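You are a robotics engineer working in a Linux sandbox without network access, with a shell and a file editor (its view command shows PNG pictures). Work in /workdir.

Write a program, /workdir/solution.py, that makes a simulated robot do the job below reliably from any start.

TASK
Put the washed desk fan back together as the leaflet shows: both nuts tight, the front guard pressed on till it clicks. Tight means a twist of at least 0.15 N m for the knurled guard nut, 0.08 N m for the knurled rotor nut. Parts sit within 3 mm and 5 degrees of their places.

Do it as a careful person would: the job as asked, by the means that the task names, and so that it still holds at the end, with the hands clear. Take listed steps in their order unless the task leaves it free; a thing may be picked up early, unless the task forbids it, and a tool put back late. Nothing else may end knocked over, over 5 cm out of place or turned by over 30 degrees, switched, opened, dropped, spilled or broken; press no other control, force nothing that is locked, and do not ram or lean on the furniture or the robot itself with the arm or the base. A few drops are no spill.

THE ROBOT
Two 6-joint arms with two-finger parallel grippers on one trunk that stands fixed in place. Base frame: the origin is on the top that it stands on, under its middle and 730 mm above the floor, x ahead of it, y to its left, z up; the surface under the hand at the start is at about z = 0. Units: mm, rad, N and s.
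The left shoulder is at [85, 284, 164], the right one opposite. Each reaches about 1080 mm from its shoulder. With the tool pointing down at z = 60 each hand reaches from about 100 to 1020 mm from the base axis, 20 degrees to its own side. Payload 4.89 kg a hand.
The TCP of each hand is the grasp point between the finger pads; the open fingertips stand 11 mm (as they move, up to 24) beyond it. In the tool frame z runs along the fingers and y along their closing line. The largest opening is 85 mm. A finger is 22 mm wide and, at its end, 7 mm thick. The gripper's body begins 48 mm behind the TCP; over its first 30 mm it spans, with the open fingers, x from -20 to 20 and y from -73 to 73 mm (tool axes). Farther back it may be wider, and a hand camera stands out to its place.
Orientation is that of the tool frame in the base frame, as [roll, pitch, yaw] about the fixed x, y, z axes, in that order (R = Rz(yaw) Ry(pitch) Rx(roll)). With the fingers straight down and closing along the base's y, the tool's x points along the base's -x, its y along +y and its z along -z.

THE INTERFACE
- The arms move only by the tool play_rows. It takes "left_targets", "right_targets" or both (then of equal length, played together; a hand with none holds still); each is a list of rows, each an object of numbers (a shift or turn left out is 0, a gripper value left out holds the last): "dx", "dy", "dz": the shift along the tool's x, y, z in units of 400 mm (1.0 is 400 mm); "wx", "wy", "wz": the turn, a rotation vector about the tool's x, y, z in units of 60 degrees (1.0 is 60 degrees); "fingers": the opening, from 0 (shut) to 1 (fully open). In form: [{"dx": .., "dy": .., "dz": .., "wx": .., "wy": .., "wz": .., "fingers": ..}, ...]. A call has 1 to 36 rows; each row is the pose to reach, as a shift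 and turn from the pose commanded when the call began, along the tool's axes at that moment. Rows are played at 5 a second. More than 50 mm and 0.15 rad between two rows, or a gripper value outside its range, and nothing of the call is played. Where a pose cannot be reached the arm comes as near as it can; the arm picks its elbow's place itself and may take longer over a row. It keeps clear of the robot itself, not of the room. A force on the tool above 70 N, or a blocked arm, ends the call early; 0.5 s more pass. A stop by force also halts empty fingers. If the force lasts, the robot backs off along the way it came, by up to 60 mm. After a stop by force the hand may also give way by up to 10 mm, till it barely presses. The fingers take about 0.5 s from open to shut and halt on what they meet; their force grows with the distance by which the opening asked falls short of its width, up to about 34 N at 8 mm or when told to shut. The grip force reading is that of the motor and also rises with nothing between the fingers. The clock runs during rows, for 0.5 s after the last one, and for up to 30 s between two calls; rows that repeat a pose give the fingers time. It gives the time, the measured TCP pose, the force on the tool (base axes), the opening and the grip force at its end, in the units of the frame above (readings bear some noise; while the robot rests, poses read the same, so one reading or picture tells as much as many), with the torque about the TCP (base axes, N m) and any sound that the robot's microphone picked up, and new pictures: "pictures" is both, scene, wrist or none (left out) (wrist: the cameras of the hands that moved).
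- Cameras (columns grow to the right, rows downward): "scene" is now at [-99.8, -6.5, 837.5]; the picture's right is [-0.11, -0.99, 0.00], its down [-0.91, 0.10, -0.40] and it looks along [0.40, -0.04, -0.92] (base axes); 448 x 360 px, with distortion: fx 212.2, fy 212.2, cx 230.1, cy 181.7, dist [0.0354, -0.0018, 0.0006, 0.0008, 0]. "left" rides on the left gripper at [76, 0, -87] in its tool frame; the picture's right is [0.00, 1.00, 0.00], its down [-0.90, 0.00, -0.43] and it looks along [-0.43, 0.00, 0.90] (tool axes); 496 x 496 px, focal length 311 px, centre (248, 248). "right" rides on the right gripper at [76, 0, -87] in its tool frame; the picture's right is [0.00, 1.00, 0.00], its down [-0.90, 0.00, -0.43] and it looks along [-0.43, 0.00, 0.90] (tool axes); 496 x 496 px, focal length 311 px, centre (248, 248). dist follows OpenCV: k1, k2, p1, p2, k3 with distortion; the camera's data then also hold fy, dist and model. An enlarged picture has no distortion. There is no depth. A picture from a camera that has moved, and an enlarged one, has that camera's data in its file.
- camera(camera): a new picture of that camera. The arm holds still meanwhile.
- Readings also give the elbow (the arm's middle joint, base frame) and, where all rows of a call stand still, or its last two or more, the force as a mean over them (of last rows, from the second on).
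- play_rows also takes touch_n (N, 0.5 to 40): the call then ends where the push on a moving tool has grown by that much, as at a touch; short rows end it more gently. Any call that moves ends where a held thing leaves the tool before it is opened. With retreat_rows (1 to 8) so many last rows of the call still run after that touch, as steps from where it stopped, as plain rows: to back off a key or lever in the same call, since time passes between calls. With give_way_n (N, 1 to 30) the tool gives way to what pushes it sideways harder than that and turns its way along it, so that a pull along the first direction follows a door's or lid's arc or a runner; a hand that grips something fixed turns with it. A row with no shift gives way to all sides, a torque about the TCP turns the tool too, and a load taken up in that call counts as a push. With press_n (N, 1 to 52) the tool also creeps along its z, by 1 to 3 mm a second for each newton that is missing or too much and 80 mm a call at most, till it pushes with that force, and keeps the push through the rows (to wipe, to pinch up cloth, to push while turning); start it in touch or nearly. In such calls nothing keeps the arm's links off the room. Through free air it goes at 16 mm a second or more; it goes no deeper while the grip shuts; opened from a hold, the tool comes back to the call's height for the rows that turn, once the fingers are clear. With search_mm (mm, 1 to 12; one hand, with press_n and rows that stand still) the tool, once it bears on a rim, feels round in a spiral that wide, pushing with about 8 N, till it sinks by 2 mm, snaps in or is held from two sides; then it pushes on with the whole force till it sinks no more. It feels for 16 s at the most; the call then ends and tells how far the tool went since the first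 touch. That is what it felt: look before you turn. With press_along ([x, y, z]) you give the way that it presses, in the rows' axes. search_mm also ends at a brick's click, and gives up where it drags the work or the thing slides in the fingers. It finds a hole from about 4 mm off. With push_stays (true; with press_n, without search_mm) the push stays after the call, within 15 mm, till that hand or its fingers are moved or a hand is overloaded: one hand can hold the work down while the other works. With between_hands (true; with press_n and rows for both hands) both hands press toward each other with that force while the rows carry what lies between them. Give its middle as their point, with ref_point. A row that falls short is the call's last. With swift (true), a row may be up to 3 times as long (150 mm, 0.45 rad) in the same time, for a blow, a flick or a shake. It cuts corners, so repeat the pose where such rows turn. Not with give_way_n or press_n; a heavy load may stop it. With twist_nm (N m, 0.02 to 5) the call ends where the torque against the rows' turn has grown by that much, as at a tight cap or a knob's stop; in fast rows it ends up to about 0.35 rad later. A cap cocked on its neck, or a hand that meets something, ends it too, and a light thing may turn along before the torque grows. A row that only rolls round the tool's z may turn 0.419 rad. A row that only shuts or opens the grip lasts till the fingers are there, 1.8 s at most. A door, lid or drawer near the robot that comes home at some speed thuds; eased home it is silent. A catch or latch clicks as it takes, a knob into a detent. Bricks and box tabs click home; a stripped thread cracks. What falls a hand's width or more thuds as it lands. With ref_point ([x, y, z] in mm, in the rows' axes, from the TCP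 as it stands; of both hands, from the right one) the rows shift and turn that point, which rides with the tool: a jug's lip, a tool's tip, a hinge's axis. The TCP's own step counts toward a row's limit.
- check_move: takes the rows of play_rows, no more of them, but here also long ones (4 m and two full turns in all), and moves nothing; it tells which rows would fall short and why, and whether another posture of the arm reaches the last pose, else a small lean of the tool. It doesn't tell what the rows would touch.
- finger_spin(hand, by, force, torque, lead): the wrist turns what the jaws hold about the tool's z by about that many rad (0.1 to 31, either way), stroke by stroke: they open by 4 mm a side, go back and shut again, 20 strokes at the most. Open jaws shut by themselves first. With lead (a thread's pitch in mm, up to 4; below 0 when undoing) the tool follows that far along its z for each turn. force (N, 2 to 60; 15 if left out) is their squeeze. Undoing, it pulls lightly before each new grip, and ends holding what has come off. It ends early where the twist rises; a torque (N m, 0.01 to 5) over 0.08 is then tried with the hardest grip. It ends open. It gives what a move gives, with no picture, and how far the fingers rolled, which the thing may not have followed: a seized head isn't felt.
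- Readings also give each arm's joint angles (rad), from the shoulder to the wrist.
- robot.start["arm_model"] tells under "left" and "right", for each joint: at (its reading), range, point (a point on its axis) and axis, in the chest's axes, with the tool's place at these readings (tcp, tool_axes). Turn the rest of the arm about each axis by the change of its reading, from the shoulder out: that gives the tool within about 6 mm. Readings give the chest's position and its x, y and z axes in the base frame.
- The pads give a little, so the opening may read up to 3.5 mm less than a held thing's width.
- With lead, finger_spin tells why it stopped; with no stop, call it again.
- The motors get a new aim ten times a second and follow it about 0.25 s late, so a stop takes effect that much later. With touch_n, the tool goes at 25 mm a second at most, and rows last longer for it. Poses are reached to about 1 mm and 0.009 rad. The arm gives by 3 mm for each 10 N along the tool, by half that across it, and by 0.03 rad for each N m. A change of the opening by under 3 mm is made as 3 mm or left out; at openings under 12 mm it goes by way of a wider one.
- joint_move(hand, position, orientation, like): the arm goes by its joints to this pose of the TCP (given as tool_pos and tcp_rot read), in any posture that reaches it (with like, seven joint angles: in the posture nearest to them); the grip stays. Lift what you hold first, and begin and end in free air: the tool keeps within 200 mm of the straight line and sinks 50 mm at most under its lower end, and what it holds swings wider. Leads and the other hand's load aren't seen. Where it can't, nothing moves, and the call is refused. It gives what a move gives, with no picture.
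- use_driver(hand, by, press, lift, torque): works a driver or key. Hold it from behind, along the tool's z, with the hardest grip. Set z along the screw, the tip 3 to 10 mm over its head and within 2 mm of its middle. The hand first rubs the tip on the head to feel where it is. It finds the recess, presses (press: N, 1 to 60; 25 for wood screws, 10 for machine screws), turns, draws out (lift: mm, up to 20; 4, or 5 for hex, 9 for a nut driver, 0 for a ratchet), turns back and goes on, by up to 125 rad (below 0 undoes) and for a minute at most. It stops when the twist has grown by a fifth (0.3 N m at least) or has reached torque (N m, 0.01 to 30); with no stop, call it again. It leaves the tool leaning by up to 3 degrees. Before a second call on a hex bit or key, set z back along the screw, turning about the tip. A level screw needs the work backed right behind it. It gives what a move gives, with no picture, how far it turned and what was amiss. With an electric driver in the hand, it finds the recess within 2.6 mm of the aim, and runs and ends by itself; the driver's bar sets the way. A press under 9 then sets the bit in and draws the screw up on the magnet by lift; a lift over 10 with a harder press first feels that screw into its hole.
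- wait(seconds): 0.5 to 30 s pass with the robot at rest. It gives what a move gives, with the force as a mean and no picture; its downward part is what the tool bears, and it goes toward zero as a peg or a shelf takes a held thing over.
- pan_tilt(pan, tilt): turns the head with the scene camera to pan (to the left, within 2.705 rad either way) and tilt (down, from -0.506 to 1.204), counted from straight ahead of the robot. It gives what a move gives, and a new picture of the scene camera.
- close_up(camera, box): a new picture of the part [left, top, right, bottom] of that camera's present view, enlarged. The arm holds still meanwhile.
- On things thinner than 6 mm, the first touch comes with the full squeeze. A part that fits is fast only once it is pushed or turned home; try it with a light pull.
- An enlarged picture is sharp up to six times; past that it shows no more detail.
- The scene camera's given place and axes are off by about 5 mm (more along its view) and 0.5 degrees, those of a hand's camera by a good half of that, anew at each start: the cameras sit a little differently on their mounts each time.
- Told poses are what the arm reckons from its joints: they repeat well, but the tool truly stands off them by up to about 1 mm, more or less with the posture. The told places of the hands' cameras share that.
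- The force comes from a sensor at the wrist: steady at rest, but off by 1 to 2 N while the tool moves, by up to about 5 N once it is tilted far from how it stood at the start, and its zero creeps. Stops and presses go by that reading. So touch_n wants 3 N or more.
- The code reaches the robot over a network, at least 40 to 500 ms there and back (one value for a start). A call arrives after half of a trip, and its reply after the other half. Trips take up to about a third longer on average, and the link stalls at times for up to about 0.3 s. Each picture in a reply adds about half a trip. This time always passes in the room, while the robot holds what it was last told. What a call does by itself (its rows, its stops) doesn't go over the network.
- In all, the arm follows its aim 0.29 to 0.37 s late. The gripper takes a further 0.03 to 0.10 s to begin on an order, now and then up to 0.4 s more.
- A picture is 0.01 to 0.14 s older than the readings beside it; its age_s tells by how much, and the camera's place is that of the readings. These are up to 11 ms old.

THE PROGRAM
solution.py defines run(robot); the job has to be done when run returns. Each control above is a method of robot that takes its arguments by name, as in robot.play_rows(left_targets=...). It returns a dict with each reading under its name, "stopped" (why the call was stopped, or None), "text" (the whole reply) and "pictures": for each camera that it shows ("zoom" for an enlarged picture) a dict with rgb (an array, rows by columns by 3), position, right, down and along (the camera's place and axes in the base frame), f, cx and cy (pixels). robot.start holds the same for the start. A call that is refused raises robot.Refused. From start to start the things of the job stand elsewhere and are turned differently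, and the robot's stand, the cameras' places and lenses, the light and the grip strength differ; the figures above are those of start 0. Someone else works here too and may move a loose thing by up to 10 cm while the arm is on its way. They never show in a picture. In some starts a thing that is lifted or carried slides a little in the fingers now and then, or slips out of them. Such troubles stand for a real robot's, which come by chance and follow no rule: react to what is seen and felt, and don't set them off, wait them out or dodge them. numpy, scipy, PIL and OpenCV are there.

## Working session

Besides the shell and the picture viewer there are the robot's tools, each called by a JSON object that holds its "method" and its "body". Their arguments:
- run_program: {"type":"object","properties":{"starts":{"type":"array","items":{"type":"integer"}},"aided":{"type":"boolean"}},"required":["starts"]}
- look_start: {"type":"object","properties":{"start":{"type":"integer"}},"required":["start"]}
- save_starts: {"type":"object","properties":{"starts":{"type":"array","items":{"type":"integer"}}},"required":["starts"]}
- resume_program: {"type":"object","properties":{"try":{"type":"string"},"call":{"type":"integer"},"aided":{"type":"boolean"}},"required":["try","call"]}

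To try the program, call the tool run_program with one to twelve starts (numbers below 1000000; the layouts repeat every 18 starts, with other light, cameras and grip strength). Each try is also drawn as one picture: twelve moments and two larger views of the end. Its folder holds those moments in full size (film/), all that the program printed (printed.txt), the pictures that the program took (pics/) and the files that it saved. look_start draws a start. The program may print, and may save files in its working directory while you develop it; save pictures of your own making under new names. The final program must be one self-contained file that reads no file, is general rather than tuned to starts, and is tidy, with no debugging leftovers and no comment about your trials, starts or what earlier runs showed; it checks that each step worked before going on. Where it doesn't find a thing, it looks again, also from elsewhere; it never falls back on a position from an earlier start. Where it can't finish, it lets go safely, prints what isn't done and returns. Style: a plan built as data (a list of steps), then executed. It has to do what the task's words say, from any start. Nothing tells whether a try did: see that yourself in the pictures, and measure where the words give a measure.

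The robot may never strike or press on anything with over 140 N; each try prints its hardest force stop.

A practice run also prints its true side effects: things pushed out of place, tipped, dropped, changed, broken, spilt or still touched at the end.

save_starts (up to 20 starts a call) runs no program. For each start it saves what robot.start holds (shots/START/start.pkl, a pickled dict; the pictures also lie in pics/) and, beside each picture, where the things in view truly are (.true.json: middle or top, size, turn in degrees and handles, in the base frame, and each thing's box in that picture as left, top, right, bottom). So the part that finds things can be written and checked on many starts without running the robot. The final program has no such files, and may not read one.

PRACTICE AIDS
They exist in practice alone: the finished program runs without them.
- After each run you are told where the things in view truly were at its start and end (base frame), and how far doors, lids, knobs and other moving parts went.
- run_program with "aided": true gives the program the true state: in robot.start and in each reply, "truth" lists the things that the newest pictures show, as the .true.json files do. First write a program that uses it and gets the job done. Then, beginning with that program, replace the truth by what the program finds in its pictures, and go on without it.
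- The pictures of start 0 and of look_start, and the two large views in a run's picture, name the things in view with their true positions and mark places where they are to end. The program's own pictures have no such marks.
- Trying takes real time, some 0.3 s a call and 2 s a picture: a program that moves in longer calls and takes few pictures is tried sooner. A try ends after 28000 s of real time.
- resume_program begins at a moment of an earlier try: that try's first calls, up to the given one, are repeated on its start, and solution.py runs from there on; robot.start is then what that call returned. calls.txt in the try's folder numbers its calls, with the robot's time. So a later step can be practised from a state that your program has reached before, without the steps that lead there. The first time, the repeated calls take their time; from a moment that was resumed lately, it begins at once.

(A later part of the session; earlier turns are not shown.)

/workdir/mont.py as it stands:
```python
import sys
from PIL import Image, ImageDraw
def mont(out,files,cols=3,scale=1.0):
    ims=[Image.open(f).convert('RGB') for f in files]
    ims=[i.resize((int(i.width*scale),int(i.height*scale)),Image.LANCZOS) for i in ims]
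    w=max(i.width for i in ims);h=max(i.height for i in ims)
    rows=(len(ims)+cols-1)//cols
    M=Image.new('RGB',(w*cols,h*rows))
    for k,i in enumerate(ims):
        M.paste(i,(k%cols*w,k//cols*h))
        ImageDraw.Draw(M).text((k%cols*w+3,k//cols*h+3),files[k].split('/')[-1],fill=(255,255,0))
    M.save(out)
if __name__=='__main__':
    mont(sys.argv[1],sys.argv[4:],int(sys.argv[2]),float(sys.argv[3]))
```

```bash
cd /workdir && cat dev/s3_sight.py
```

```text
# --------------------------------------------------------------------------------------------
# Sight: rough search by patches of colour, then a close fit to edges.
# --------------------------------------------------------------------------------------------

# A fitted place, and the share of the part's visible edges that lie where it puts them.
Fit = namedtuple("Fit", "place support")
# How far a fit may stray from its first guess: along three axes (mm), and in tilt about them (rad).
ON_TABLE = (20, 20, 0.001, 1e-5, 1e-5, 1e-5)
ANYHOW = (10, 10, 10, 0.3, 0.3, 0.3)
IN_FINGERS = (5, 0.7, 5, 0.02, 0.2, 0.05)
LEAST_SUPPORT = 0.35
MOUNT_SPREAD = (2.5, 2.5, 2.5, 0.005, 0.005, 0.005)
# The step across an edge, in each look, that counts as half sure.
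EDGE_STEP = {"blue": 0.05, "red": 0.05, "dark": 0.05, "light": 0.04, "deep": 0.03, "any": 0.04}


def ramp(values, zero, one):
    return np.clip((values - zero) / (one - zero), 0, 1)


class View:
    """One picture, with the robot masked out and its colours taken relative to its own grey."""

    def __init__(self, picture, hidden, distance, tool=np.eye(3), mount=np.zeros(6)):
        self.told_at = np.array(picture["position"], float)
        self.told_axes = np.array([picture[key] for key in ("right", "down", "along")], float)
        self.focal, self.middle = picture["f"], np.array([picture["cx"], picture["cy"]]) - 0.5
        self.tool, self.mount = tool, mount
        rgb = np.asarray(picture["rgb"], np.float32)
        self.free = np.ones(rgb.shape[:2], np.uint8)
        for points in hidden:
            self.hide(points)
        mean = rgb.mean(axis=2)
        grey = (self.free > 0) & (np.ptp(rgb, axis=2) < 0.3 * mean) & (mean > 65)
        rgb = rgb / (np.median(rgb[grey], axis=0) if grey.sum() > 500 else 130.0)
        smooth = cv2.GaussianBlur(rgb.astype(np.float32), (0, 0), 0.8)
        red, green, blue = np.moveaxis(smooth, 2, 0)
        light = smooth.mean(axis=2)
        blueness, redness = (blue - red) / (blue + red + 0.1), (red - green) / (red + green + 0.1)
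        pixels_per_mm = self.focal / distance
        shade = np.log(rgb.mean(axis=2) + 0.2).astype(np.float32)
        fine = cv2.GaussianBlur(shade, (0, 0), max(0.5, 0.4 * pixels_per_mm))
        ripple = np.abs(fine - cv2.GaussianBlur(shade, (0, 0), max(1.5, 2.5 * pixels_per_mm)))
        self.ripple = cv2.GaussianBlur(ripple, (0, 0), max(2.0, 3.5 * pixels_per_mm))
        is_blue = ramp(blueness, 0.1, 0.22)
        self.looks = {"blue": is_blue, "navy": is_blue * ramp(red, 0.6, 0.48), "red": ramp(redness, 0.12, 0.3),
                      "dark": ramp(smooth.max(axis=2), 0.66, 0.5), "wires": ramp(self.ripple, 0.015, 0.04),
                      "white": ramp(smooth.min(axis=2), 1.04, 1.2)}
        self.shades = {"blue": [blueness], "red": [redness], "dark": [-light], "light": [light],
                       "deep": [-np.log(red + 0.2)], "any": [red, blue]}

    @property
    def at(self):
        return self.told_at + self.tool @ self.mount[:3]

    @property
    def axes(self):
        return self.told_axes @ turn(self.tool @ self.mount[3:]).T

    def project(self, points):
        local = (points - self.at) @ self.axes.T
        return self.middle + self.focal * local[..., :2] / np.maximum(local[..., 2:], 1e-3)

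    def hide(self, points):
        """Masks out the hull of the points."""
        points = points[(points - self.at) @ self.axes[2] > 25]
        if len(points) > 2:
            outline = cv2.convexHull(np.clip(self.project(points), -2e4, 2e4).round().astype(np.int32))
            cv2.fillConvexPoly(self.free, outline, 0)

    def hide_leaflet(self, leaflet):
        profile = [(-3, 0), (LEAFLET_RIDGE, LEAFLET_HEIGHT), (LEAFLET_DEPTH, 0)]
        self.hide(leaflet.at + np.array([[back, side * (LEAFLET_WIDTH / 2 + 3), z]
                                         for back, z in profile for side in (-1, 1)]) @ leaflet.axes.T)

    def read(self, image, pixels):
        flat = pixels.reshape(-1, 2)
        return map_coordinates(image, [flat[:, 1], flat[:, 0]], order=1, mode="constant").reshape(pixels.shape[:-1])

    def sees(self, pixels):
        size = np.array(self.free.shape[::-1])
        column, row = np.moveaxis(np.clip(pixels.round(), 0, size - 1).astype(int), -1, 0)
        return (self.free[row, column] > 0) & np.all((pixels > 0.5) & (pixels < size - 1.5), axis=-1)


def marks_of(part):
    return [(patch.look, patch.radius * spokes(UP, 8 if patch.radius < 15 else 16) + patch.z * UP, patch.share)
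            for patch in part.patches]


def mismatch(views, marks, origins, frames):
    """How badly the marks (look, points, share) agree with the pictures, for each origin and frame."""
    errors = []
    for look, local, share in marks:
        points = origins[:, None] + local @ np.swapaxes(frames, -1, -2)
        total, count = np.zeros(len(origins)), np.zeros(len(origins))
        for view in views:
            pixels = view.project(points)
            seen = view.sees(pixels)
            total += (view.read(view.looks[look], pixels) * seen).sum(axis=1)
            count += seen.sum(axis=1)
        trust = np.minimum(count / (0.4 * len(local)), 1)
        errors.append(trust * (total / np.maximum(count, 1) - share) ** 2 + (1 - trust) * 0.3)
    return np.sqrt(np.mean(errors, axis=0))


def climb(cost, guesses, spread, rounds=9, kept=40):
    """Breeds ever closer guesses from the best ones. Gives the last of them, best first."""
    random = np.random.default_rng(0)
    for k in range(rounds + 1):
        best = guesses[np.argsort(cost(guesses))[:kept]]
        young = np.repeat(best, 12, axis=0)
        guesses = np.concatenate([best, young + random.normal(size=young.shape) * spread * 0.75 ** k])
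    return best


def grid(*axes):
    return np.stack(np.meshgrid(*axes, indexing="ij"), axis=-1).reshape(-1, len(axes)).astype(float)


def outline(edge, place, view, count):
    """Points round an edge, the directions that lead off the part there, and which of them show."""
    foot, axis = place.foot[..., None, :], place.axis[..., None, :]
    radial = spokes(place.axis, count)
    points = foot + edge.z * axis + edge.radius * radial
    sight = unit(view.at - points)
    face_seen, wall_seen = edge.faces * dot(axis, sight) > 0, edge.wall * dot(radial, sight) > 0
    across = unit(np.cross(np.cross(axis, radial), sight))
    outward = edge.wall * radial + edge.faces * axis * ~(face_seen & wall_seen)[..., None]
    across *= np.sign(dot(across, outward))[..., None]
    return points, across, (face_seen != wall_seen) | (face_seen & edge.crease)


def step_down(edge, inside, outside):
    """How much the edge's look falls from the part's side to the other."""
    drops = np.asarray(inside) - np.asarray(outside)
    return np.sqrt(np.mean(drops ** 2, axis=0)) if edge.look == "any" else np.maximum(drops[0], 0)


def contrast(views, edges, places, straddle=1.5):
    """How plainly the edges show, from 0 to 1, for each of many places."""
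    total = count = 0
    for view, edge in product(views, edges):
        points, across, shown = outline(edge, places, view, 20)
        aside = across * np.maximum(straddle, 1.2 * length(points - view.at) / view.focal)[..., None]
        inner, outer = view.project(points - aside), view.project(points + aside)
        shown &= view.sees(inner) & view.sees(outer)
        drop = step_down(edge, *([view.read(shade, pixels) for shade in view.shades[edge.look]]
                                 for pixels in (inner, outer)))
        total = total + np.sum(shown * drop / (drop + 2 * EDGE_STEP[edge.look]), axis=-1)
        count = count + shown.sum(axis=-1)
    return total / np.maximum(count, 12)


def trace(edge, place, view, window):
    """Looks across an edge: its points, their directions, how far off it is seen, how surely, the pixel size."""
    points, across, shown = outline(edge, place, view, int(np.clip(4 * edge.radius, 32, 96)))
    pixel = length(place.foot + edge.z * place.axis - view.at) / view.focal
    window = max(window, 3 * pixel)
    steps = np.linspace(-window, window, 33)
    pixels = view.project(points[:, None] + steps[:, None] * across[:, None])
    seen = shown & view.sees(pixels[:, 10:23:6]).all(axis=1)
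    points, across, pixels = points[seen], across[seen], pixels[seen]
    half = int(np.clip(round(1.2 * pixel / (steps[1] - steps[0])), 1, 6))
    profiles = np.array([view.read(shade, pixels) for shade in view.shades[edge.look]])
    drop = step_down(edge, profiles[..., :-2 * half], profiles[..., 2 * half:])
    drop *= view.sees(pixels[:, :-2 * half]) & view.sees(pixels[:, 2 * half:])
    steps = steps[half:-half]
    sureness = drop / (drop + 3 * EDGE_STEP[edge.look])
    peak = np.argmax(sureness * np.exp(-0.5 * (steps / window) ** 2), axis=1)
    top = drop[np.arange(len(peak)), peak]
    near = np.abs(np.arange(len(steps)) - peak[:, None]) <= half + 1
    weights = np.maximum(drop - 0.5 * top[:, None], 0) * near + 1e-9
    offsets = weights @ steps / weights.sum(axis=1)
    return points, across, offsets, top ** 2 / (top ** 2 + EDGE_STEP[edge.look] ** 2), pixel


def fit_edges(views, edges, guess, spread=ON_TABLE, frame=np.eye(3), reach=6.0, mount=None):
    """Moves the guess till its edges lie on those seen. With `mount`, the camera's mounting moves too."""
    place, strayed = guess, np.zeros(12)
    stiffness = 1 / np.square([*spread, *(MOUNT_SPREAD if mount is not None else [1e-6] * 6)])
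    if mount is not None:
        strayed[6:] = mount
    windows = [w for w in (12, 8, 6, 4, 4, 2.5, 2.5, 1.5, 1.5, 1.0, 1.0, 1.0) if w <= reach]
    for window in windows:
        normal, pull = np.diag(stiffness), -stiffness * strayed
        agreed = looked = 0
        for view, edge in product(views, edges):
            points, across, offsets, sureness, pixel = trace(edge, place, view, window)
            slopes = np.hstack([across @ frame, np.cross(points - place.foot, across) @ frame,
                                -across @ view.tool, -np.cross(points - view.at, across) @ view.tool])
            weights = sureness / (1 + (offsets / max(0.25 * window, pixel)) ** 2) / (0.6 + 2 * pixel) ** 2
            normal += slopes.T @ (slopes * weights[:, None])
            pull += slopes.T @ (offsets * weights)
            agreed += np.sum(sureness * (np.abs(offsets) < max(0.55, pixel)))
            looked += len(points)
        change = np.linalg.solve(normal, pull)
        strayed += change
        place = Place(place.foot + frame @ change[:3], turn(frame @ change[3:6]) @ place.axis)
        if mount is not None:
            mount += change[6:]
    return Fit(place, agreed / max(looked, 30))


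def spread_out(points, apart, count):
    """The first few of the points that do not crowd an earlier one."""
    kept = []
    while len(points) and len(kept) < count:
        kept.append(points[0])
        points = points[length(points[:, :3] - points[0, :3]) > apart]
    return kept


def misfit(views, part, places):
    """How badly the part at each of many places agrees with the pictures, by patches and edges."""
    return (mismatch(views, marks_of(part), places.foot, turn(lean_of(places.axis)))
            + 0.5 * (1 - contrast(views, part.edges, places)))


def find_upright(views, part, around=None, within=0):
    """The Fit of the part standing upright on the table, anywhere or near a point; or None."""
    step = 4 if part.radius < 30 else 6
    if around is None:
        spots = grid(np.arange(-60, 640, step), np.arange(-640, 700, step), [0])
    else:
        spots = grid(*[np.arange(-within, within + 1, step) + value for value in around[:2]], [0])
    marks = marks_of(part)
    spots = spots[mismatch(views, marks[:1], spots, np.eye(3)) < 0.5]
    errors = mismatch(views, marks, spots, np.eye(3))

    def cost(feet):
        return misfit(views, part, Place(feet, UP + 0 * feet))

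    best, least = None, 0.6
    for spot in spread_out(spots[np.argsort(errors)][np.sort(errors) < 0.4], 25, 3):
        nearby = spot + grid(np.arange(-12, 13, 2), np.arange(-12, 13, 2), [0])
        fit = fit_edges(views, part.edges, upright(climb(cost, nearby, np.array([1, 1, 0]), 3, 5)[0]), reach=2.5)
        error = cost(fit.place.foot[None])[0]
        if error < least and fit.support > LEAST_SUPPORT:
            best, least = fit, error
    return best


def find_leaflet(overview, views):
    """The Pose of the leaflet, a busy, white-edged sheet that slopes up from the bare table; or None.

    The head's overview shows all of it; the hands' views then tell its place more truly.
    """
    slope = unit(np.array([LEAFLET_RIDGE, 0.0, LEAFLET_HEIGHT]))
    half, along = LEAFLET_WIDTH / 2, np.linspace(-1, 1, 15)

    def on_sheet(sides, ups):
        return np.array([up * slope + [0, side, 0] for side, up in product(sides, ups)])

    rising = np.linspace(10, 200, 10)
    marks = [("white", on_sheet(along * (half - 8), [4]), 1),
             ("white", grid([-6], along * (half - 8), [0]), 0),
             ("wires", on_sheet(along * (half - 30), [45, 100, 190]), 1),
             ("wires", grid([-22], along * half, [0]), 0)]
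    for side in (-1, 1):
        marks += [("white", on_sheet([side * (half - 5)], rising), 1),
                  ("wires", on_sheet([side * (half + 22)], rising), 0),
                  ("white", on_sheet(side * (half + np.array([6, 12, 20])), [4, 12, 20]), 0)]

    def cost(guesses, pictures):
        return mismatch(pictures, marks, guesses * [1, 1, 0], turn(guesses * UP))

    spread = np.array([5, 12, 0.03])
    guesses = grid(np.arange(260, 640, 10), np.arange(-300, 500, 25), np.arange(-0.3, 0.31, 0.05))
    rough = climb(lambda some: cost(some, [overview]), guesses, spread)[:1]
    if cost(rough, [overview])[0] > 0.55:
        return None
    best = climb(lambda some: cost(some, views) + 0.01 * length((some - rough) / [20, 10, 0.03]) ** 2,
                 rough + grid(np.arange(-30, 31, 2), [0], [0]), spread / 2)[0]
    return Pose(best * [1, 1, 0], turn(best * UP))


def find_left_wall(view, beyond):
    """The first long, straight border of the table left of `beyond`, or the end of what is seen of it."""
    sides = np.arange(beyond, beyond + 400, 2.0)
    pixels = view.project(grid(np.arange(60, 340, 8), sides, [0]).reshape(-1, len(sides), 3))
    light = view.read(view.shades["light"][0], pixels)
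    steps = np.where(view.sees(pixels[:, 3:]) & view.sees(pixels[:, :-3]), np.abs(light[:, 3:] - light[:, :-3]), 1)
    return sides[np.argmax(np.percentile(steps, 25, axis=0) > 0.06)]
```

```bash
cd /workdir && cat dev/s4_arm.py; cat dev/rec.py; cat dev/off.py; cat dev/e15.py
```

```text
# --------------------------------------------------------------------------------------------
# The arms: reach, clearance, routes and moves.
# --------------------------------------------------------------------------------------------

UPPER_ARM, FOREARM, WRIST_LINK, TOOL_LENGTH = 425, 392, 100, 242
SHOULDER_SIDE, ELBOW_SIDE, WRIST_SIDE = 138, -131, 127
ARM_SIDE = SHOULDER_SIDE + ELBOW_SIDE + WRIST_SIDE
ELBOW_LIMIT, ROLL_LIMIT = 2.74, 3.06
FULL_OPENING, FINGER_HALF_WIDTH = 85, 11
CAMERA_AT, CAMERA_SLANT, CAMERA_FOCAL, CAMERA_MIDDLE = np.array([76.0, 0.0, -87.0]), 0.444, 311, 248
MAST = np.array([[-z * 0.15, 0, z, 45] for z in range(0, 500, 50)], float)
TRAVEL_GAP = 12
PAD_BALLS, TRUNK_BALLS = 16, 17  # so many of the first balls of a hand are its pads; of an arm, its trunk


def fingertip(opening):
    """How far the fingertips stand beyond the TCP."""
    return np.interp(opening, [0, 20, 36, 48, 58, 71, 85], [23.8, 24.2, 22.9, 21.3, 19.4, 16, 11])


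def hand_balls(opening):
    """Balls (x, y, z, radius) in the tool frame that stand for the fingers, and for the rest."""
    tip, half = fingertip(opening), opening / 2
    fingers = [[x, side * (half + 4), tip - back, 4.5]
               for side in (-1, 1) for x in (-6.5, 6.5) for back in (4.5, 13, 22, 31)]
    links = [[0, side * (half + out), tip - back, radius]
             for side in (-1, 1) for out, back, radius in ((10, 30, 10), (14, 44, 14))]
    links += [[0, side * (half / 2 + 28), -56, 19] for side in (-1, 1)]
    body = [[0, 0, -z, 42] for z in (88, 130, 170, 210, 250, 275)]
    return np.array(fingers + links + body + [[80, 0, -100, 30], [50, 0, -125, 22]], float)


def hulls_of(balls):
    round_about = unit(grid([-1, 0, 1], [-1, 0, 1], [-1, 0, 1]))
    return [ball[:3] + 1.1 * ball[3] * round_about for ball in balls]


class Arm:
    def __init__(self, link, room, name):
        self.link, self.room, self.name = link, room, name
        self.side = 1 if name == "right" else -1
        self.shoulder = np.add(link.readings["arm_model"][name]["point"][0], link.readings["chest position"])
        self.other = None
        self.held = None  # the part in the fingers
        self.in_hand = None  # its Place in the tool frame
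        self.mount = np.zeros(6)  # how far the camera sits off its told place and axes

    def reading(self, what):
        return self.link.readings[f"{self.name}_{what}"]

    @property
    def pose(self):
        return Pose(np.array(self.reading("tool_pos"), float),
                    Rotation.from_euler("xyz", self.reading("tcp_rot")).as_matrix())

    # Reach and clearance, for many poses at once.

    def posture(self, at, axes):
        """Whether each pose is in reach, the wrist's roll there, and balls that stand for the arm."""
        along = axes[:, :, 2]
        wrist = at - TOOL_LENGTH * along
        x, y, _ = (wrist - self.shoulder).T
        aside = ARM_SIDE / np.maximum(np.hypot(x, y), ARM_SIDE)
        heading = np.arctan2(y, x) - self.side * np.arcsin(aside)
        ahead = np.stack([np.cos(heading), np.sin(heading), 0 * heading], axis=-1)
        across = np.cross(UP, ahead)
        wrist_link = unit(np.cross(along, across))
        span = wrist - WRIST_LINK * wrist_link - self.shoulder
        out, up = dot(span, ahead), span[:, 2]
        bend = np.arccos(np.clip((out ** 2 + up ** 2 - UPPER_ARM ** 2 - FOREARM ** 2)
                                 / (2 * UPPER_ARM * FOREARM), -1, 1))
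        lift = np.arctan2(out, up) - np.arctan2(FOREARM * np.sin(bend), UPPER_ARM + FOREARM * np.cos(bend))
        roll = np.arctan2(dot(axes[:, :, 1], wrist_link), -dot(axes[:, :, 0], wrist_link))
        reached = ((aside < 0.9) & (bend > 0.4) & (bend < ELBOW_LIMIT) & (np.abs(roll) < ROLL_LIMIT)
                   & (np.abs(dot(along, across)) < 0.85))
        inward = self.side * across
        root = self.shoulder + SHOULDER_SIDE * inward
        elbow = root + UPPER_ARM * (np.sin(lift)[:, None] * ahead + np.cos(lift)[:, None] * UP)
        cuff = wrist - WRIST_LINK * wrist_link - WRIST_SIDE * inward
        shoulder = self.shoulder + 0 * at
        limbs = [(shoulder - 130 * UP, shoulder + 10 * UP, 66, 4), (shoulder, root + 10 * inward, 64, 4),
                 (root, elbow, 58, 9), (elbow + 10 * inward, elbow + ELBOW_SIDE * inward, 64, 4),
                 (elbow + ELBOW_SIDE * inward, cuff, 52, 9), (cuff - 15 * inward, cuff + WRIST_SIDE * inward, 48, 4),
                 (wrist - (WRIST_LINK + 15) * wrist_link, wrist, 46, 4)]
        balls = [np.column_stack([first + share * (last - first), np.full(len(at), radius)])
                 for first, last, radius, count in limbs for share in np.linspace(0, 1, count)]
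        return reached, roll, np.stack(balls, axis=1)

    def balls(self):
        """Balls that stand for the arm and hand as they are now."""
        at, axes = self.pose
        hand = hand_balls(self.reading("opening"))
        hand[:, :3] = at + hand[:, :3] @ axes.T
        return np.concatenate([self.posture(at[None], axes[None])[2][0], hand])

    def hulls(self):
        """Clouds of points whose hulls cover the arm and hand in a picture."""
        (at, axes), opening = self.pose, self.reading("opening")
        half, tip = opening / 2, fingertip(opening)
        fingers = [at + grid([-12, 12], side * np.array([half - 0.7, half + 10]), [tip + 0.7, tip - 42]) @ axes.T
                   for side in (-1, 1)]
        return fingers + hulls_of(self.balls())

    def clearance(self, poses, opening=None, without=()):
        """The least gap of arm, hand and load to anything, at each pose; -inf where out of reach.

        The finger pads and the load may touch the parts named in `without`.
        """
        at, axes = (np.array(column) for column in zip(*poses))
        reached, _, arm = self.posture(at, axes)
        local = hand_balls(self.reading("opening") if opening is None else opening)
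        hand_count = len(local)
        if self.held:
            load = skin(self.held, self.in_hand)
            local = np.concatenate([local, np.column_stack([load, np.ones(len(load))])])
        points, radii = at[:, None] + local[:, :3] @ np.swapaxes(axes, 1, 2), local[:, 3]
        trunk, limbs = arm[:, :TRUNK_BALLS], arm[:, TRUNK_BALLS:]
        foreign = np.concatenate([self.other.balls(), MAST])
        gaps = [self.room.gap(points, without) - radii,
                self.room.gap(points[:, PAD_BALLS:hand_count]) - radii[PAD_BALLS:hand_count],
                self.room.gap(limbs[..., :3]) - limbs[..., 3],
                (points[..., 2] - radii)[:, :hand_count] + 1,
                np.min(length(points[:, :, None] - trunk[:, None, :, :3]) - trunk[:, None, :, 3], axis=2) - radii,
                np.min(length(points[:, :, None] - foreign[:, :3]) - foreign[:, 3], axis=2) - radii,
                np.min(length(limbs[:, :, None, :3] - foreign[:, :3]) - foreign[:, 3], axis=2) - limbs[..., 3]]
        return np.where(reached, np.min([gap.min(axis=1) for gap in gaps], axis=0), -np.inf)

    def roll_at(self, pose):
        return self.posture(pose.at[None], pose.axes[None])[1][0]

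    # Routes run in coordinates about the arm's own foot: reach, bearing, height, lean (2) and spin.

    def coordinates(self, pose):
        x, y, _ = pose.at - self.shoulder
        bearing = np.arctan2(y, x)
        local = turn(-bearing * UP) @ pose.axes @ TOOL_DOWN
        lean = lean_of(local[:, 2])
        spin = turn_between(turn(lean), local)[2]
        spin += 2 * np.pi * np.round((-self.roll_at(pose) - self.side * 0.4 - spin) / (2 * np.pi))
        return np.array([np.hypot(x, y), bearing, pose.at[2], lean[0], lean[1], spin])

    def poses_along(self, corners, step, swing=0.12):
        points = []
        for first, last in zip(corners, corners[1:]):
            change = last - first
            way = length(change[:3] * [1, max(first[0], last[0]), 1])
            angle = abs(change[1] + change[5]) + length(change[3:5]) + abs(change[1]) * length(first[3:5])
            count = int(np.ceil(max(way / step, angle / swing) - 1e-6))
            points += [first + change * (k + 1) / count for k in range(count)]
        reach, bearing, z, lean_x, lean_y, spin = np.array(points or corners[-1:]).T
        at = np.column_stack([self.shoulder[0] + reach * np.cos(bearing),
                              self.shoulder[1] + reach * np.sin(bearing), z])
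        axes = (turn(np.outer(bearing, UP)) @ turn(np.column_stack([lean_x, lean_y, 0 * z]))
                @ turn(np.outer(spin, UP)) @ TOOL_DOWN)
        return [Pose(*pair) for pair in zip(at, axes)]

    def route_options(self, first, last):
        """Corner lists from the plainest on. A load stays low over the table for as long as it can."""
        def at_height(point, z):
            return np.concatenate([point[:2], [z], point[3:]])

        def drawn_out(point, z):
            return np.array([max(point[0], 330), point[1], z, 0, 0, point[5]])

        low, high = sorted((first[2], last[2]))
        heights = [high] + [z for z in (120, 180, 240, 300, 360, 430) if z > high + 15]
        if self.held and last[2] > first[2]:
            for share in (1, 0.85, 0.7, 0.55, 0.4, 0.25, 0.1):
                corner = first + share * (last - first)
                yield [first, at_height(corner, low), at_height(corner, high), last]
        if not self.held or high - low < 30:
            yield [first, last]
        for z in heights:
            yield [first, at_height(first, z), at_height(last, z), last]
        for z in heights:
            yield [first, drawn_out(first, max(first[2], 100)), drawn_out(first, z), drawn_out(last, z),
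                   drawn_out(last, max(last[2], 100)), last]
            yield [first, drawn_out(first, max(first[2], 100)), drawn_out(first, z), at_height(last, z), last]
            yield [first, at_height(first, z), drawn_out(last, z), drawn_out(last, max(last[2], 100)), last]
        for z, reach in product(heights, (280, 400)):
            corner = np.array([reach, (first[1] + last[1]) / 2, z, 0, 0, (first[5] + last[5]) / 2])
            yield [first, at_height(first, z), corner, at_height(last, z), last]

    def route(self, goal, opening=None, then=()):
        """Corners of a clear way to the goal that the robot can follow (and on through `then`), or None."""
        start = self.pose
        ends = self.clearance([start, goal], opening)
        if ends[1] <= 0:
            return None
        refusals = 0
        for corners in self.route_options(self.coordinates(start), self.coordinates(goal)):
            poses = self.poses_along(corners, 12)
            gone = np.cumsum([length(b.at - a.at) + 100 * length(turn_between(a.axes, b.axes))
                              for a, b in zip([start] + poses, poses)])
            needed = np.minimum(np.minimum(ends[0] + 0.25 * gone, ends[1] + 0.25 * (gone[-1] - gone)), TRAVEL_GAP)
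            gaps = self.clearance(poses, opening)
            if np.all(gaps >= needed - 2) and np.all(np.isfinite(gaps[gone > 25])):
                stride = len(poses) // 30 + 1
                if self.can_follow(poses[::-stride][::-1] + list(then)):
                    return corners
                refusals += 1
                if refusals == 4:
                    break
        return None

    # Moves. Rows are reckoned from the measured pose, so a repeated move takes out what was left.

    def rows(self, poses, opening=None):
        at, axes = self.pose
        rows = [dict(zip(("dx", "dy", "dz", "wx", "wy", "wz"),
                         map(float, [*(pose.at - at) @ axes / 400, *turn_between(axes, pose.axes) * 3 / np.pi])))
                for pose in poses]
        if opening is not None:
            rows = [dict(row, fingers=opening / FULL_OPENING) for row in rows]
        return {f"{self.name}_targets": rows}

    def can_follow(self, poses):
        try:
            return "fall short" not in self.link.ask("check_move", **self.rows(poses))["text"]
        except Trouble:
            return False

    def play(self, poses, opening=None, **options):
        """Plays the poses. Tells whether a stop that was asked for (a touch, a twist) ended them."""
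        for k in range(0, len(poses), 24):
            stopped = self.link.ask("play_rows", **self.rows(poses[k:k + 24], opening), **options)["stopped"]
            if self.held and self.reading("opening") < self.held.grip.width * 0.4 and opening is None:
                raise Trouble(f"the {self.held.name} left the fingers")
            if stopped and "asked" in stopped:
                return True
            if stopped:
                raise Trouble(f"the {self.name} arm stopped: {stopped}")
        if "press_n" not in options and length(self.pose.at - poses[-1].at) > 12:
            raise Trouble(f"the {self.name} arm fell short")
        return False

    def straight(self, goal, step=25):
        at, axes = self.pose
        swing = turn_between(axes, goal.axes)
        count = int(max(1, np.ceil(length(goal.at - at) / step), np.ceil(length(swing) / 0.12)))
        return [Pose(at + (goal.at - at) * k / count, axes @ turn(swing * k / count)) for k in range(1, count + 1)]

    def slide(self, goal, **options):
        return self.play(self.straight(goal) + [goal], **options)

    def settle(self, goal, within=0.25):
        for _ in range(3):
            at, axes = self.pose
            if length(goal.at - at) < within and length(turn_between(axes, goal.axes)) < within / 50:
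                break
            self.slide(goal)

    def travel(self, goals, opening=None):
        """Goes to the first goal that has a clear way. Each goal is a pose and those to follow it."""
        if opening is not None and abs(opening - self.reading("opening")) > 3:
            self.set_fingers(opening)
        for goal, *then in goals:
            corners = self.route(goal, then=then)
            if corners:
                self.play(self.poses_along(corners, 28 if self.held else 40) + [goal])
                self.settle(goal, 1.5)
                return [goal, *then]
        raise Trouble(f"the {self.name} arm has no clear way")

    def set_fingers(self, opening):
        self.play([self.pose] * 2, opening)

    def look(self, point, half=None):
        """A View from the hand's camera: whole, or enlarged to `half` mm each way round the point."""
        at, axes = self.pose
        sight = ((point - at) @ axes - CAMERA_AT) @ turn([0, -CAMERA_SLANT, 0])
        reach = max(CAMERA_FOCAL * (half or np.inf) / max(sight[2], 1), CAMERA_MIDDLE / 6)
        if reach < CAMERA_MIDDLE - 10:
            middle = CAMERA_MIDDLE + CAMERA_FOCAL * np.array([sight[1], -sight[0]]) / sight[2]
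            middle = np.clip(middle, reach + 1, 2 * CAMERA_MIDDLE - reach - 1).round()
            box = [int(value) for value in (*(middle - int(reach)), *(middle + int(reach)))]
            picture = self.link.ask("close_up", camera=self.name, box=box)["pictures"]["zoom"]
        else:
            picture = self.link.ask("camera", camera=self.name)["pictures"][self.name]
        return View(picture, self.hulls() + self.other.hulls() + hulls_of(MAST), length(sight), axes, self.mount)


class Link:
    """The robot, with its latest readings and the sounds that it has heard."""

    def __init__(self, robot):
        self.robot, self.readings, self.sounds = robot, dict(robot.start), []

    def ask(self, control, **arguments):
        try:
            reply = getattr(self.robot, control)(**arguments)
        except self.robot.Refused as refusal:
            raise Trouble(f"{control} was refused: {refusal}") from refusal
        self.readings.update(reply)
        if reply.get("heard"):
            self.sounds.append(str(reply["heard"]))
        return reply




# ---- DEV ----
import pickle
np.set_printoptions(precision=2,suppress=True,linewidth=200)
TN={'desk fan stand':'stand','white back guard':'back guard','knurled guard nut':'guard nut','fan rotor':'rotor','knurled rotor nut':'rotor nut','blue front guard':'front guard'}
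class Rec:
    def __init__(s,robot):
        s.r=robot; s.start=robot.start; s.Refused=robot.Refused; s.log=[]; s.T={}; s.tag=None; s.note(robot.start)
    def note(s,r):
        for t in r.get('truth',[]):
            if t['name'] in TN: s.T[TN[t['name']]]=t
    def __getattr__(s,name):
        def f(**k):
            r=getattr(s.r,name)(**k); s.note(r); s.log.append((len(s.log)+1,name,dict(k,tag=s.tag),r)); return r
        return f
    def place(s,n):
        t=s.T[n]; p=np.array(t['centre'][:2]+[t['foot_top_z'][0]],float)
        if n=='rotor': a=np.radians(t['yaw']); p[:2]+=-6.7*np.array([np.cos(a),np.sin(a)])
        return Place(p,UP)
    def save(s): pickle.dump(s.log,open('log.pkl','wb'))
import pickle,glob,time,sys,os
exec(''.join(open(f'/workdir/dev/{f}.py').read() for f in ('s1_base','s2_parts','s3_sight','s4_arm')))
np.set_printoptions(precision=2,suppress=True,linewidth=200)
TN={'desk fan stand':'stand','white back guard':'back guard','knurled guard nut':'guard nut','fan rotor':'rotor','knurled rotor nut':'rotor nut','blue front guard':'front guard','leaflet':'leaflet'}
class Rb: pass
_r=Rb(); _r.start=pickle.load(open('/workdir/shots/0/start.pkl','rb'))
LK=Link(_r); ROOM=Room(); ARMS={n:Arm(LK,ROOM,n) for n in('left','right')}; ARMS['left'].other=ARMS['right']; ARMS['right'].other=ARMS['left']
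def mkview(entry,key,distance,mount=None):
    n,name,k,r=entry; LK.readings.update(r)
    cam=k.get('camera',key) if key=='zoom' else key
    balls=ARMS['left'].hulls()+ARMS['right'].hulls()+hulls_of(MAST)
    v=View(r['pictures'][key],balls,distance,*(() if cam=='scene' else (ARMS[cam].pose.axes,np.zeros(6) if mount is None else mount)))
    v.rgb=r['pictures'][key]['rgb']; v.cam=cam; v.n=n
    return v
def tplace(t):
    p=np.array(t['centre'][:2]+[t['foot_top_z'][0]],float)
    if t['name']=='fan rotor': a=np.radians(t['yaw']); p[:2]+=-6.7*np.array([np.cos(a),np.sin(a)])+0.*np.array([-np.sin(a),np.cos(a)])
    return Place(p,UP)
def draw(v,items=(),mask=True):
    im=np.array(v.rgb).copy()
    if mask: im[v.free==0]=(im[v.free==0]*.6+[60,0,60]).astype(np.uint8)
    for edges,place in items:
        for e in edges:
            P,N,sh=outline(e,place,v,int(np.clip(4*e.radius,32,96))); P=P[sh]
            for u in v.project(P): cv2.circle(im,tuple(int(round(x*4)) for x in np.clip(u,-1e4,1e4)),3,(0,255,0),-1,cv2.LINE_AA,2)
    return im
def sheet(ims,cols,out='/workdir/pics/a.png',scale=1):
    h=max(i.shape[0] for i in ims); w=max(i.shape[1] for i in ims); M=np.zeros((h*((len(ims)+cols-1)//cols),w*cols,3),np.uint8)
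    for k,i in enumerate(ims): M[k//cols*h:k//cols*h+i.shape[0],k%cols*w:k%cols*w+i.shape[1]]=i if i.ndim==3 else (np.clip(i,0,1)*255)[...,None]
    cv2.imwrite(out,cv2.resize(M[...,::-1],None,fx=scale,fy=scale,interpolation=cv2.INTER_AREA))

def load(d):
    L=pickle.load(open(d+'/log.pkl','rb')); acc={}; out=[]
    for n,name,k,r in L:
        acc.update({a:b for a,b in r.items() if a not in('pictures','truth')}); r=dict(acc,**r); out.append((n,name,k,r))
    return out
def truth(entry): return {TN[t['name']]:t for t in entry[3].get('truth',[]) if t['name'] in TN}
def run(robot):
    rec=Rec(robot); link=Link(rec); room=Room(); A={n:Arm(link,room,n) for n in('left','right')}; A['left'].other=A['right']; A['right'].other=A['left']
    HOME={'left':Pose(np.array([370,310,440.]),tool_axes(0,.25)),'right':Pose(np.array([370,-250,440.]),tool_axes(0,.25))}
    try:
        for n in A: A[n].travel([[HOME[n]]],85)
        rec.tag='survey'
        V=[A[n].look(np.array([400,HOME[n].at[1],0])) for n in A]
        room.leaflet=find_leaflet(V); room.left_wall=find_left_wall(V[0],500); print(room.leaflet.at,room.left_wall)
        for h,names in (('left',('stand','back guard','guard nut','rotor nut')),('right',('stand','rotor','front guard'))):
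            arm=A[h]
            for n in names:
                part=PARTS[n]
                for k,(yaw,lean) in enumerate(((0,-.35),(-2.2,0),(-.75,0),(.75,0),(2.2,0),(1.2,-.35))):
                    for m in rec.T: room.places[m]=rec.place(m)
                    P=room.places[n].foot; top=P+UP*part.height; R=tool_axes(yaw+(-.5 if h=='left' else .5)*(n=='stand'),lean)
                    try: arm.travel([[backed_off(Pose(top,R),d)] for d in ((40,70) if n!='back guard' else (70,100))])
                    except Trouble as e: print(h,n,k,e); continue
                    rec.tag=(n,k)
                    if n=='stand': arm.look(P+UP*70,105); arm.look(P+UP*140,30)
                    elif n=='front guard': arm.look(P+UP*30); arm.look(P+UP*52,35)
                    elif n=='rotor': arm.look(P+UP*20,30)
                    else: arm.look(P+UP*part.height/2,part.radius*1.25+8)
            arm.travel([[HOME[h]]])
    finally: rec.save()
```

View /workdir/start0/pics/000_scene.png

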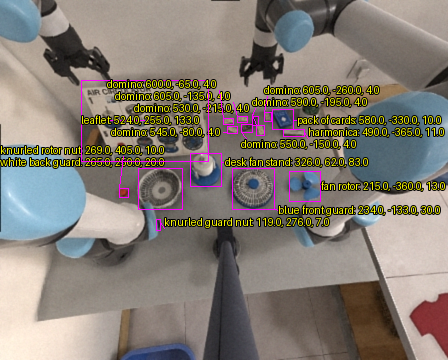

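```bash
cd /workdir && ls dev runs | head -120; cat dev/tsurvey.py; cat m.sh p.sh; nproc
```

```text
dev:
ba.py
e1.py
e10.py
e11.py
e12.py
e13.py
e14.py
e15.py
e2.py
e3.py
e4.py
e5.py
e6.py
e7.py
e8.py
e9.py
geo.py
kin.py
lib0.py
off.py
rec.py
s1_base.py
s2_parts.py
s3_sight.py
s4_arm.py
tsurvey.py
vis0.py

runs:
002_start1
003_start0
004_start0
005_start5
006_start5
007_start5
008_start5
009_start5
010_start5
011_start5
012_start5
013_start5
014_start4
015_start18
015_start19
015_start20
015_start21
015_start22
015_start23
015_start24
015_start25
015_start26
016_start27
016_start28
016_start29
016_start30
016_start31
016_start32
016_start33
016_start34
016_start35
017_start5
018_start5
019_start5
020_start5
021_start5
022_start23
022_start30
022_start31
022_start35
exec(open('/workdir/dev/off.py').read())
for d in sorted(sum((glob.glob(p) for p in sys.argv[2:]),[])):
    L=load(d); Z=[mkview(x,'zoom',900) for x in L if x[1]=='close_up' and x[2]['camera']=='scene'][:1]; T0=truth([x for x in L if x[1]=='close_up' and x[2]['camera']=='scene'][0]); L=[x for x in L if x[1]=='camera' and x[2].get('tag','survey')=='survey'][:2]; T=dict(T0)
    for x in L: T.update(truth(x))
    V=[mkview(x,k,500) for x in L for k in x[3]['pictures']]
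    t0=time.time(); lf=find_leaflet(Z[0],V); t=T['leaflet']; a=np.radians(t['yaw']+90)
    f=np.array(t['centre'][:2])-96.5*np.array([np.cos(a),np.sin(a)])
    s=f"{d[-2:]} leaf {None if lf is None else (lf.at[:2]-f).round(0)} {None if lf is None else round(np.degrees(turn_between(np.eye(3),lf.axes)[2]-a),1)} wall {find_left_wall(V[0],500)}"
    if lf is not None:
        for v in V: v.hide_leaflet(lf)
    F=[]
    for n,p in PARTS.items():
        if n not in T: s+=' | -'; continue
        fit=find_upright(V,p); tp=tplace(T[n]); e=misfit(V,p,Place((fit.place if fit else tp).foot[None],UP[None]))[0]
        s+=f" | {n[:7]} "+(f"MISS {e:.2f} {fit_edges(V,p.edges,tp).support:.2f}" if fit is None else f"{length(fit.place.foot-tp.foot):.1f} {e:.2f} {fit.support:.2f}")
        if fit: F.append((p.edges,fit.place))
    print(s,f'{time.time()-t0:.1f}s')
    if d.endswith(sys.argv[1]): sheet([draw(v,F) for v in V]+[v.looks['wires'] for v in V],4)
#!/bin/bash
# m.sh run cols scale first count
cd /workdir; d=$(ls -d runs/$1_* | head -1); f=($(ls $d/pics/*.png | grep -v '/000_')); echo ${#f[@]} pictures; python3 mont.py pics/a.png $2 $3 ${f[@]:${4:-0}:${5:-100}}
#!/bin/bash
cd /workdir; sed 's/stopped in row.*changed by as much as was asked.*/TOUCH/' runs/$1_*/printed.txt | cut -c1-${2:-260}
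2
```

```bash
cd /workdir && cat dev/lib0.py; for i in 8 9 10 12 13 14; do echo "#### e$i"; cat dev/e$i.py; done
```

```text
import numpy as np, pickle, cv2
from scipy.spatial.transform import Rotation as Rot
np.set_printoptions(precision=2,suppress=True,linewidth=200)
RD=np.diag([-1.,1.,-1.])
def down(yaw=0.,tilt=0.):
    return Rot.from_euler('z',yaw).as_matrix()@RD@Rot.from_euler('y',tilt).as_matrix()
class Rig:
    def __init__(s,robot):
        s.r=robot; s.last=dict(robot.start); s.log=[]; s.n=0
        s.cmd={h:s.pose(h) for h in('left','right')}
    def pose(s,h):
        return np.array(s.last[h+'_tool_pos'],float),Rot.from_euler('xyz',s.last[h+'_tcp_rot']).as_matrix()
    def call(s,name,verbose=False,**k):
        r=getattr(s.r,name)(**k); s.n+=1
        s.last.update(r)
        s.log.append((s.n,name,k,r))
        if verbose: print('#',s.n,name,{a:b for a,b in k.items() if 'targets' not in a},'\n',r['text'])
        return r
    def rows(s,h,poses,fingers=None):
        p0,R0=s.cmd[h]; out=[]
        for p,R in poses:
            d=R0.T@(p-p0)/400; w=Rot.from_matrix(R0.T@R).as_rotvec()/(np.pi/3)
            row=dict(zip(('dx','dy','dz','wx','wy','wz'),map(float,[*d,*w])))
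            if fingers is not None: row['fingers']=float(fingers)/85
            out.append(row)
        return out
    def line(s,a,p,R,step=40,turn=0.13):
        p0,R0=a; w=Rot.from_matrix(R0.T@R).as_rotvec()
        n=int(max(1,np.ceil(np.linalg.norm(p-p0)/step),np.ceil(np.linalg.norm(w)/turn)))
        return [(p0+(p-p0)*k/n,R0@Rot.from_rotvec(w*k/n).as_matrix()) for k in range(1,n+1)]
    def move(s,h,p=None,R=None,fingers=None,step=40,turn=0.13,hold=0,verbose=False,**k):
        p=s.cmd[h][0] if p is None else np.array(p,float); R=s.cmd[h][1] if R is None else R
        path=s.line(s.cmd[h],p,R,step,turn)+[(p,R)]*hold
        while path:
            part,path=path[:36],path[36:]
            r=s.call('play_rows',verbose=verbose,**{h+'_targets':s.rows(h,part,fingers)},**k)
            m=s.pose(h)
            if r['stopped'] or 'press_n' in k:
                s.cmd[h]=m; break
            s.cmd[h]=part[-1]
            if np.linalg.norm(m[0]-part[-1][0])>5: 
                s.cmd[h]=m; raise RuntimeError('SHORT'+r['text'])
        s.say(h,'move',p)
        return r
    def say(s,h,tag,aim=None):
        m=s.pose(h); L=s.last
        print(f'[{s.n}] t={L["clock"]:.1f} {h} {tag} at',m[0],'err',None if aim is None else m[0]-aim,'rot',np.array(L[h+'_tcp_rot']),'F',L[h+'_force'],'T',L[h+'_torque'],'open',L[h+'_opening'],L[h+'_finger_force'],'stopped',L['stopped'])
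    def check(s,h,p,R):
        return s.call('check_move',**{h+'_targets':s.rows(h,[(np.array(p,float),R)])})
    def zoom(s,cam,box): return s.call('close_up',camera=cam,box=[int(round(b)) for b in box])['pictures']['zoom']
    def snap(s,cam): return s.call('camera',camera=cam)['pictures'][cam]
    def zoom_at(s,h,P,half):
        p,R=s.pose(h); c=p+R@np.array([76,0,-87.]); d=R.T@(np.array(P,float)-c)
        z=d@[-.43,0,.903]; u=248+310.7*d[1]/z; v=248+310.7*(d@[-.903,0,-.43])/z; w=max(310.7*half/z,41)
        u=np.clip(u,w,496-w); v=np.clip(v,w,496-w)
        return s.zoom(h,[u-w,v-w,u+w,v+w])
    def look_pose(s,P,dist,yaw,elev=np.pi/2):
        "tool pose whose camera looks at P from dist; elev = angle of the view below level"
        R=down(yaw,-(np.pi/2-elev)+np.arctan2(.43,.903))
        a=R@np.array([-.43,0,.903])
        return np.array(P,float)-a*dist-R@np.array([76,0,-87.]),R
    def truth(s):
        return {t['name']:t for t in s.last.get('truth',[])}
    def save(s): pickle.dump(s.log,open('log.pkl','wb'))
def short(r):
    skip=('left_joint','right_joint','left_elbow','right_elbow','chest','head pan','clock','left_t','right_t','left_f','right_f','left_o','right_o')
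    return ' | '.join(l for l in r['text'].split('\n') if not l.startswith(skip))
def tt(g,*names):
    T=g.truth()
    for n in T:
        if any(k in n for k in names): print('   T',n,T[n]['centre'],T[n]['yaw'],T[n]['tilt'],T[n]['foot_top_z'],{k:v for k,v in T[n].items() if k not in('name','centre','size','yaw','tilt','foot_top_z')})
def hover(g,h,name,z,R,fingers):
    P=None
    for k in range(5):
        g.snap(h); T=g.truth()
        if name not in T: g.snap('scene'); T=g.truth()
        Q=np.array(T[name]['centre'])*[1,1,0]
        if P is not None and np.linalg.norm(P-Q)<1.5: return Q
        P=Q; print('  hover',name,P); g.move(h,P+[0,0,z],R,fingers=fingers,hold=1)
    return P
#### e8
def run(robot):
    g=Rig(robot)
    try:
        for h,s in (('left',1),('right',-1)):
            p=g.cmd[h][0]; g.move(h,[p[0],p[1],400]); g.move(h,[370,s*300,380],down(0,-0.44),pictures='wrist')
        g.call('pan_tilt',pan=0,tilt=1.15)
        for pan,tilt in ((0,0.3),(1.3,0.5),(-1.3,0.5),(2.6,0.6),(-2.6,0.6)):
            g.call('pan_tilt',pan=pan,tilt=tilt)
        g.call('pan_tilt',pan=0,tilt=1.15)
        g.move('right',[380,-150,380],down(np.radians(-25),-1.3),pictures='wrist')
        g.move('right',[370,-300,380],down(0,-0.44))
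    finally: g.save()
#### e9
def run(robot):
    g=Rig(robot)
    try:
        for h,s in (('left',1),('right',-1)):
            p=g.cmd[h][0]; g.move(h,[p[0],p[1],370]); g.move(h,[360,s*310,350],down(0,0.44),hold=1)
        g.snap('left'); g.snap('right')
        r=g.call('pan_tilt',pan=0,tilt=1.15); c=r['pictures']['scene']
        def box(P,w):
            d=np.array(P)-c['position']; z=d@c['along']; u=c['cx']+c['f']*(d@c['right'])/z; v=c['cy']+c['f']*(d@c['down'])/z; a=c['f']*w/z
            return [u-a,v-a*.8,u+a,v+a*.8]
        g.zoom('scene',box([400,330,50],420)); g.zoom('scene',box([310,0,50],340)); g.zoom('scene',box([340,-350,0],380))
    finally: g.save()
#### e10
def run(robot):
    g=Rig(robot)
    try:
        p=g.cmd['left'][0]; g.move('left',[p[0],p[1],300],fingers=85); g.move('left',[360,310,350],down(0,0.0))
        h='right'; R=down(0,0.44)
        g.snap('scene'); P=np.array(g.truth()['fan rotor']['centre'])*[1,1,0]
        R=down(0); 
        P=hover(g,h,'fan rotor',60,R,52)
        for k in range(2):
            c=g.zoom_at(h,P+[0,0,26],45); P,s=find_rings(c,P,[(18,26),(4.8,26)],16); print('hub',P,s)
            g.move(h,P+[0,0,60],R,hold=1)
        g.move(h,P+[0,0,41],R,hold=1,touch_n=4)
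        g.move(h,fingers=0,hold=2); 
        g.zoom_at(h,g.cmd[h][0]+[0,0,-15],45)
        g.move(h,P+[0,0,120],R,hold=1,pictures='both'); tt(g,'rotor')
        g.zoom_at(h,g.cmd[h][0]+[0,0,-15],30)
        g.move(h,P+[0,0,250],R); g.snap('scene'); S=np.array(g.truth()['desk fan stand']['centre'])*[1,1,0]
        g.move(h,S+[0,0,250],R,hold=2)
        g.move(h,S+[0,0,212],R,hold=2,pictures='both'); tt(g,'rotor','stand')
        g.zoom_at(h,g.cmd[h][0]+[0,0,-15],30)
        g.move(h,S+[0,0,160],R,touch_n=4,pictures='both'); tt(g,'rotor','stand')
        g.zoom_at(h,g.cmd[h][0]+[0,0,-15],30)
    finally: g.save()
#### e12
def run(robot):
    g=Rig(robot)
    try:
        h='right'; S=np.array([466,-80,0.])
        g.move(h,S+[0,0,280],fingers=85); g.move(h,[360,-310,300])
        h='left'; R=down(0.0)
        g.move(h,[330,330,300],R); P=np.array([390,430,0.]); g.move(h,[330,430,150],R,fingers=50)
        P=hover(g,h,'knurled rotor nut',60,R,50)
        c=g.zoom_at(h,P+[0,0,20],30); print(find_rings(c,P,[(15,20)],8))
        g.move(h,P+[0,0,28],R,hold=1); g.move(h,fingers=0,hold=2); g.zoom_at(h,P+[0,0,20],30)
        g.move(h,[330,400,60],R); g.move(h,[330,300,230],R); g.move(h,[380,0,230],R); g.move(h,S+[0,0,205],R,hold=2,pictures='wrist'); tt(g,'rotor','stand')
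        g.zoom_at(h,S+[0,0,170],35)
        g.move(h,S+[0,0,180],R,touch_n=4); g.zoom_at(h,S+[0,0,165],35); tt(g,'rotor','stand')
        for k in range(2):
            r=g.call('finger_spin',hand=h,by=6.3,force=15,torque=0.12,lead=1.25); print(short(r)); g.say(h,'spin'); g.snap(h); tt(g,'rotor','stand')
    finally: g.save()
#### e13
def run(robot):
    g=Rig(robot)
    try:
        h='left'
        for k in range(6):
            r=g.call('finger_spin',hand=h,by=9,force=15,torque=0.12,lead=1.25); print(short(r)); g.say(h,'spin'); g.snap(h); tt(g,'rotor','stand')
            if r['stopped']: break
        g.zoom_at(h,[466,-80,165],35)
    finally: g.save()
#### e14
def run(robot):
    g=Rig(robot)
    try:
        h='left'; S=np.array([465,-79,0.])
        g.move(h,S+[0,0,260],fingers=50); g.move(h,R=down(0),turn=0.14); g.move(h,[330,280,300])
        h='right'; R=down(0.5)
        P=hover(g,h,'blue front guard',100,R,56)
        c=g.zoom_at(h,P+[0,0,59],40); print(find_rings(c,P,[(21,59)],8))
        g.move(h,P+[0,0,55],R,touch_n=4); z=g.cmd[h][0][2]; g.zoom_at(h,P+[0,0,59],40)
        g.move(h,P+[0,0,z+2],R,hold=1); g.move(h,fingers=0,hold=2); g.zoom_at(h,P+[0,0,59],40); tt(g,'front')
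        g.move(h,P+[0,0,z+175],R,hold=1,pictures='both'); tt(g,'front')
        g.move(h,S+[0,0,z+175],R,hold=2,pictures='both'); tt(g,'front','stand','back')
        g.move(h,S+[0,0,z+152],R,hold=2,pictures='both'); tt(g,'front','stand','back')
        g.move(h,S+[0,0,z+120],R,touch_n=4,pictures='both'); tt(g,'front','stand','back')
        for f in (10,20,30):
            r=g.move(h,hold=5,press_n=f,pictures='both'); print(short(r)); tt(g,'front','stand','back')
    finally: g.save()
```

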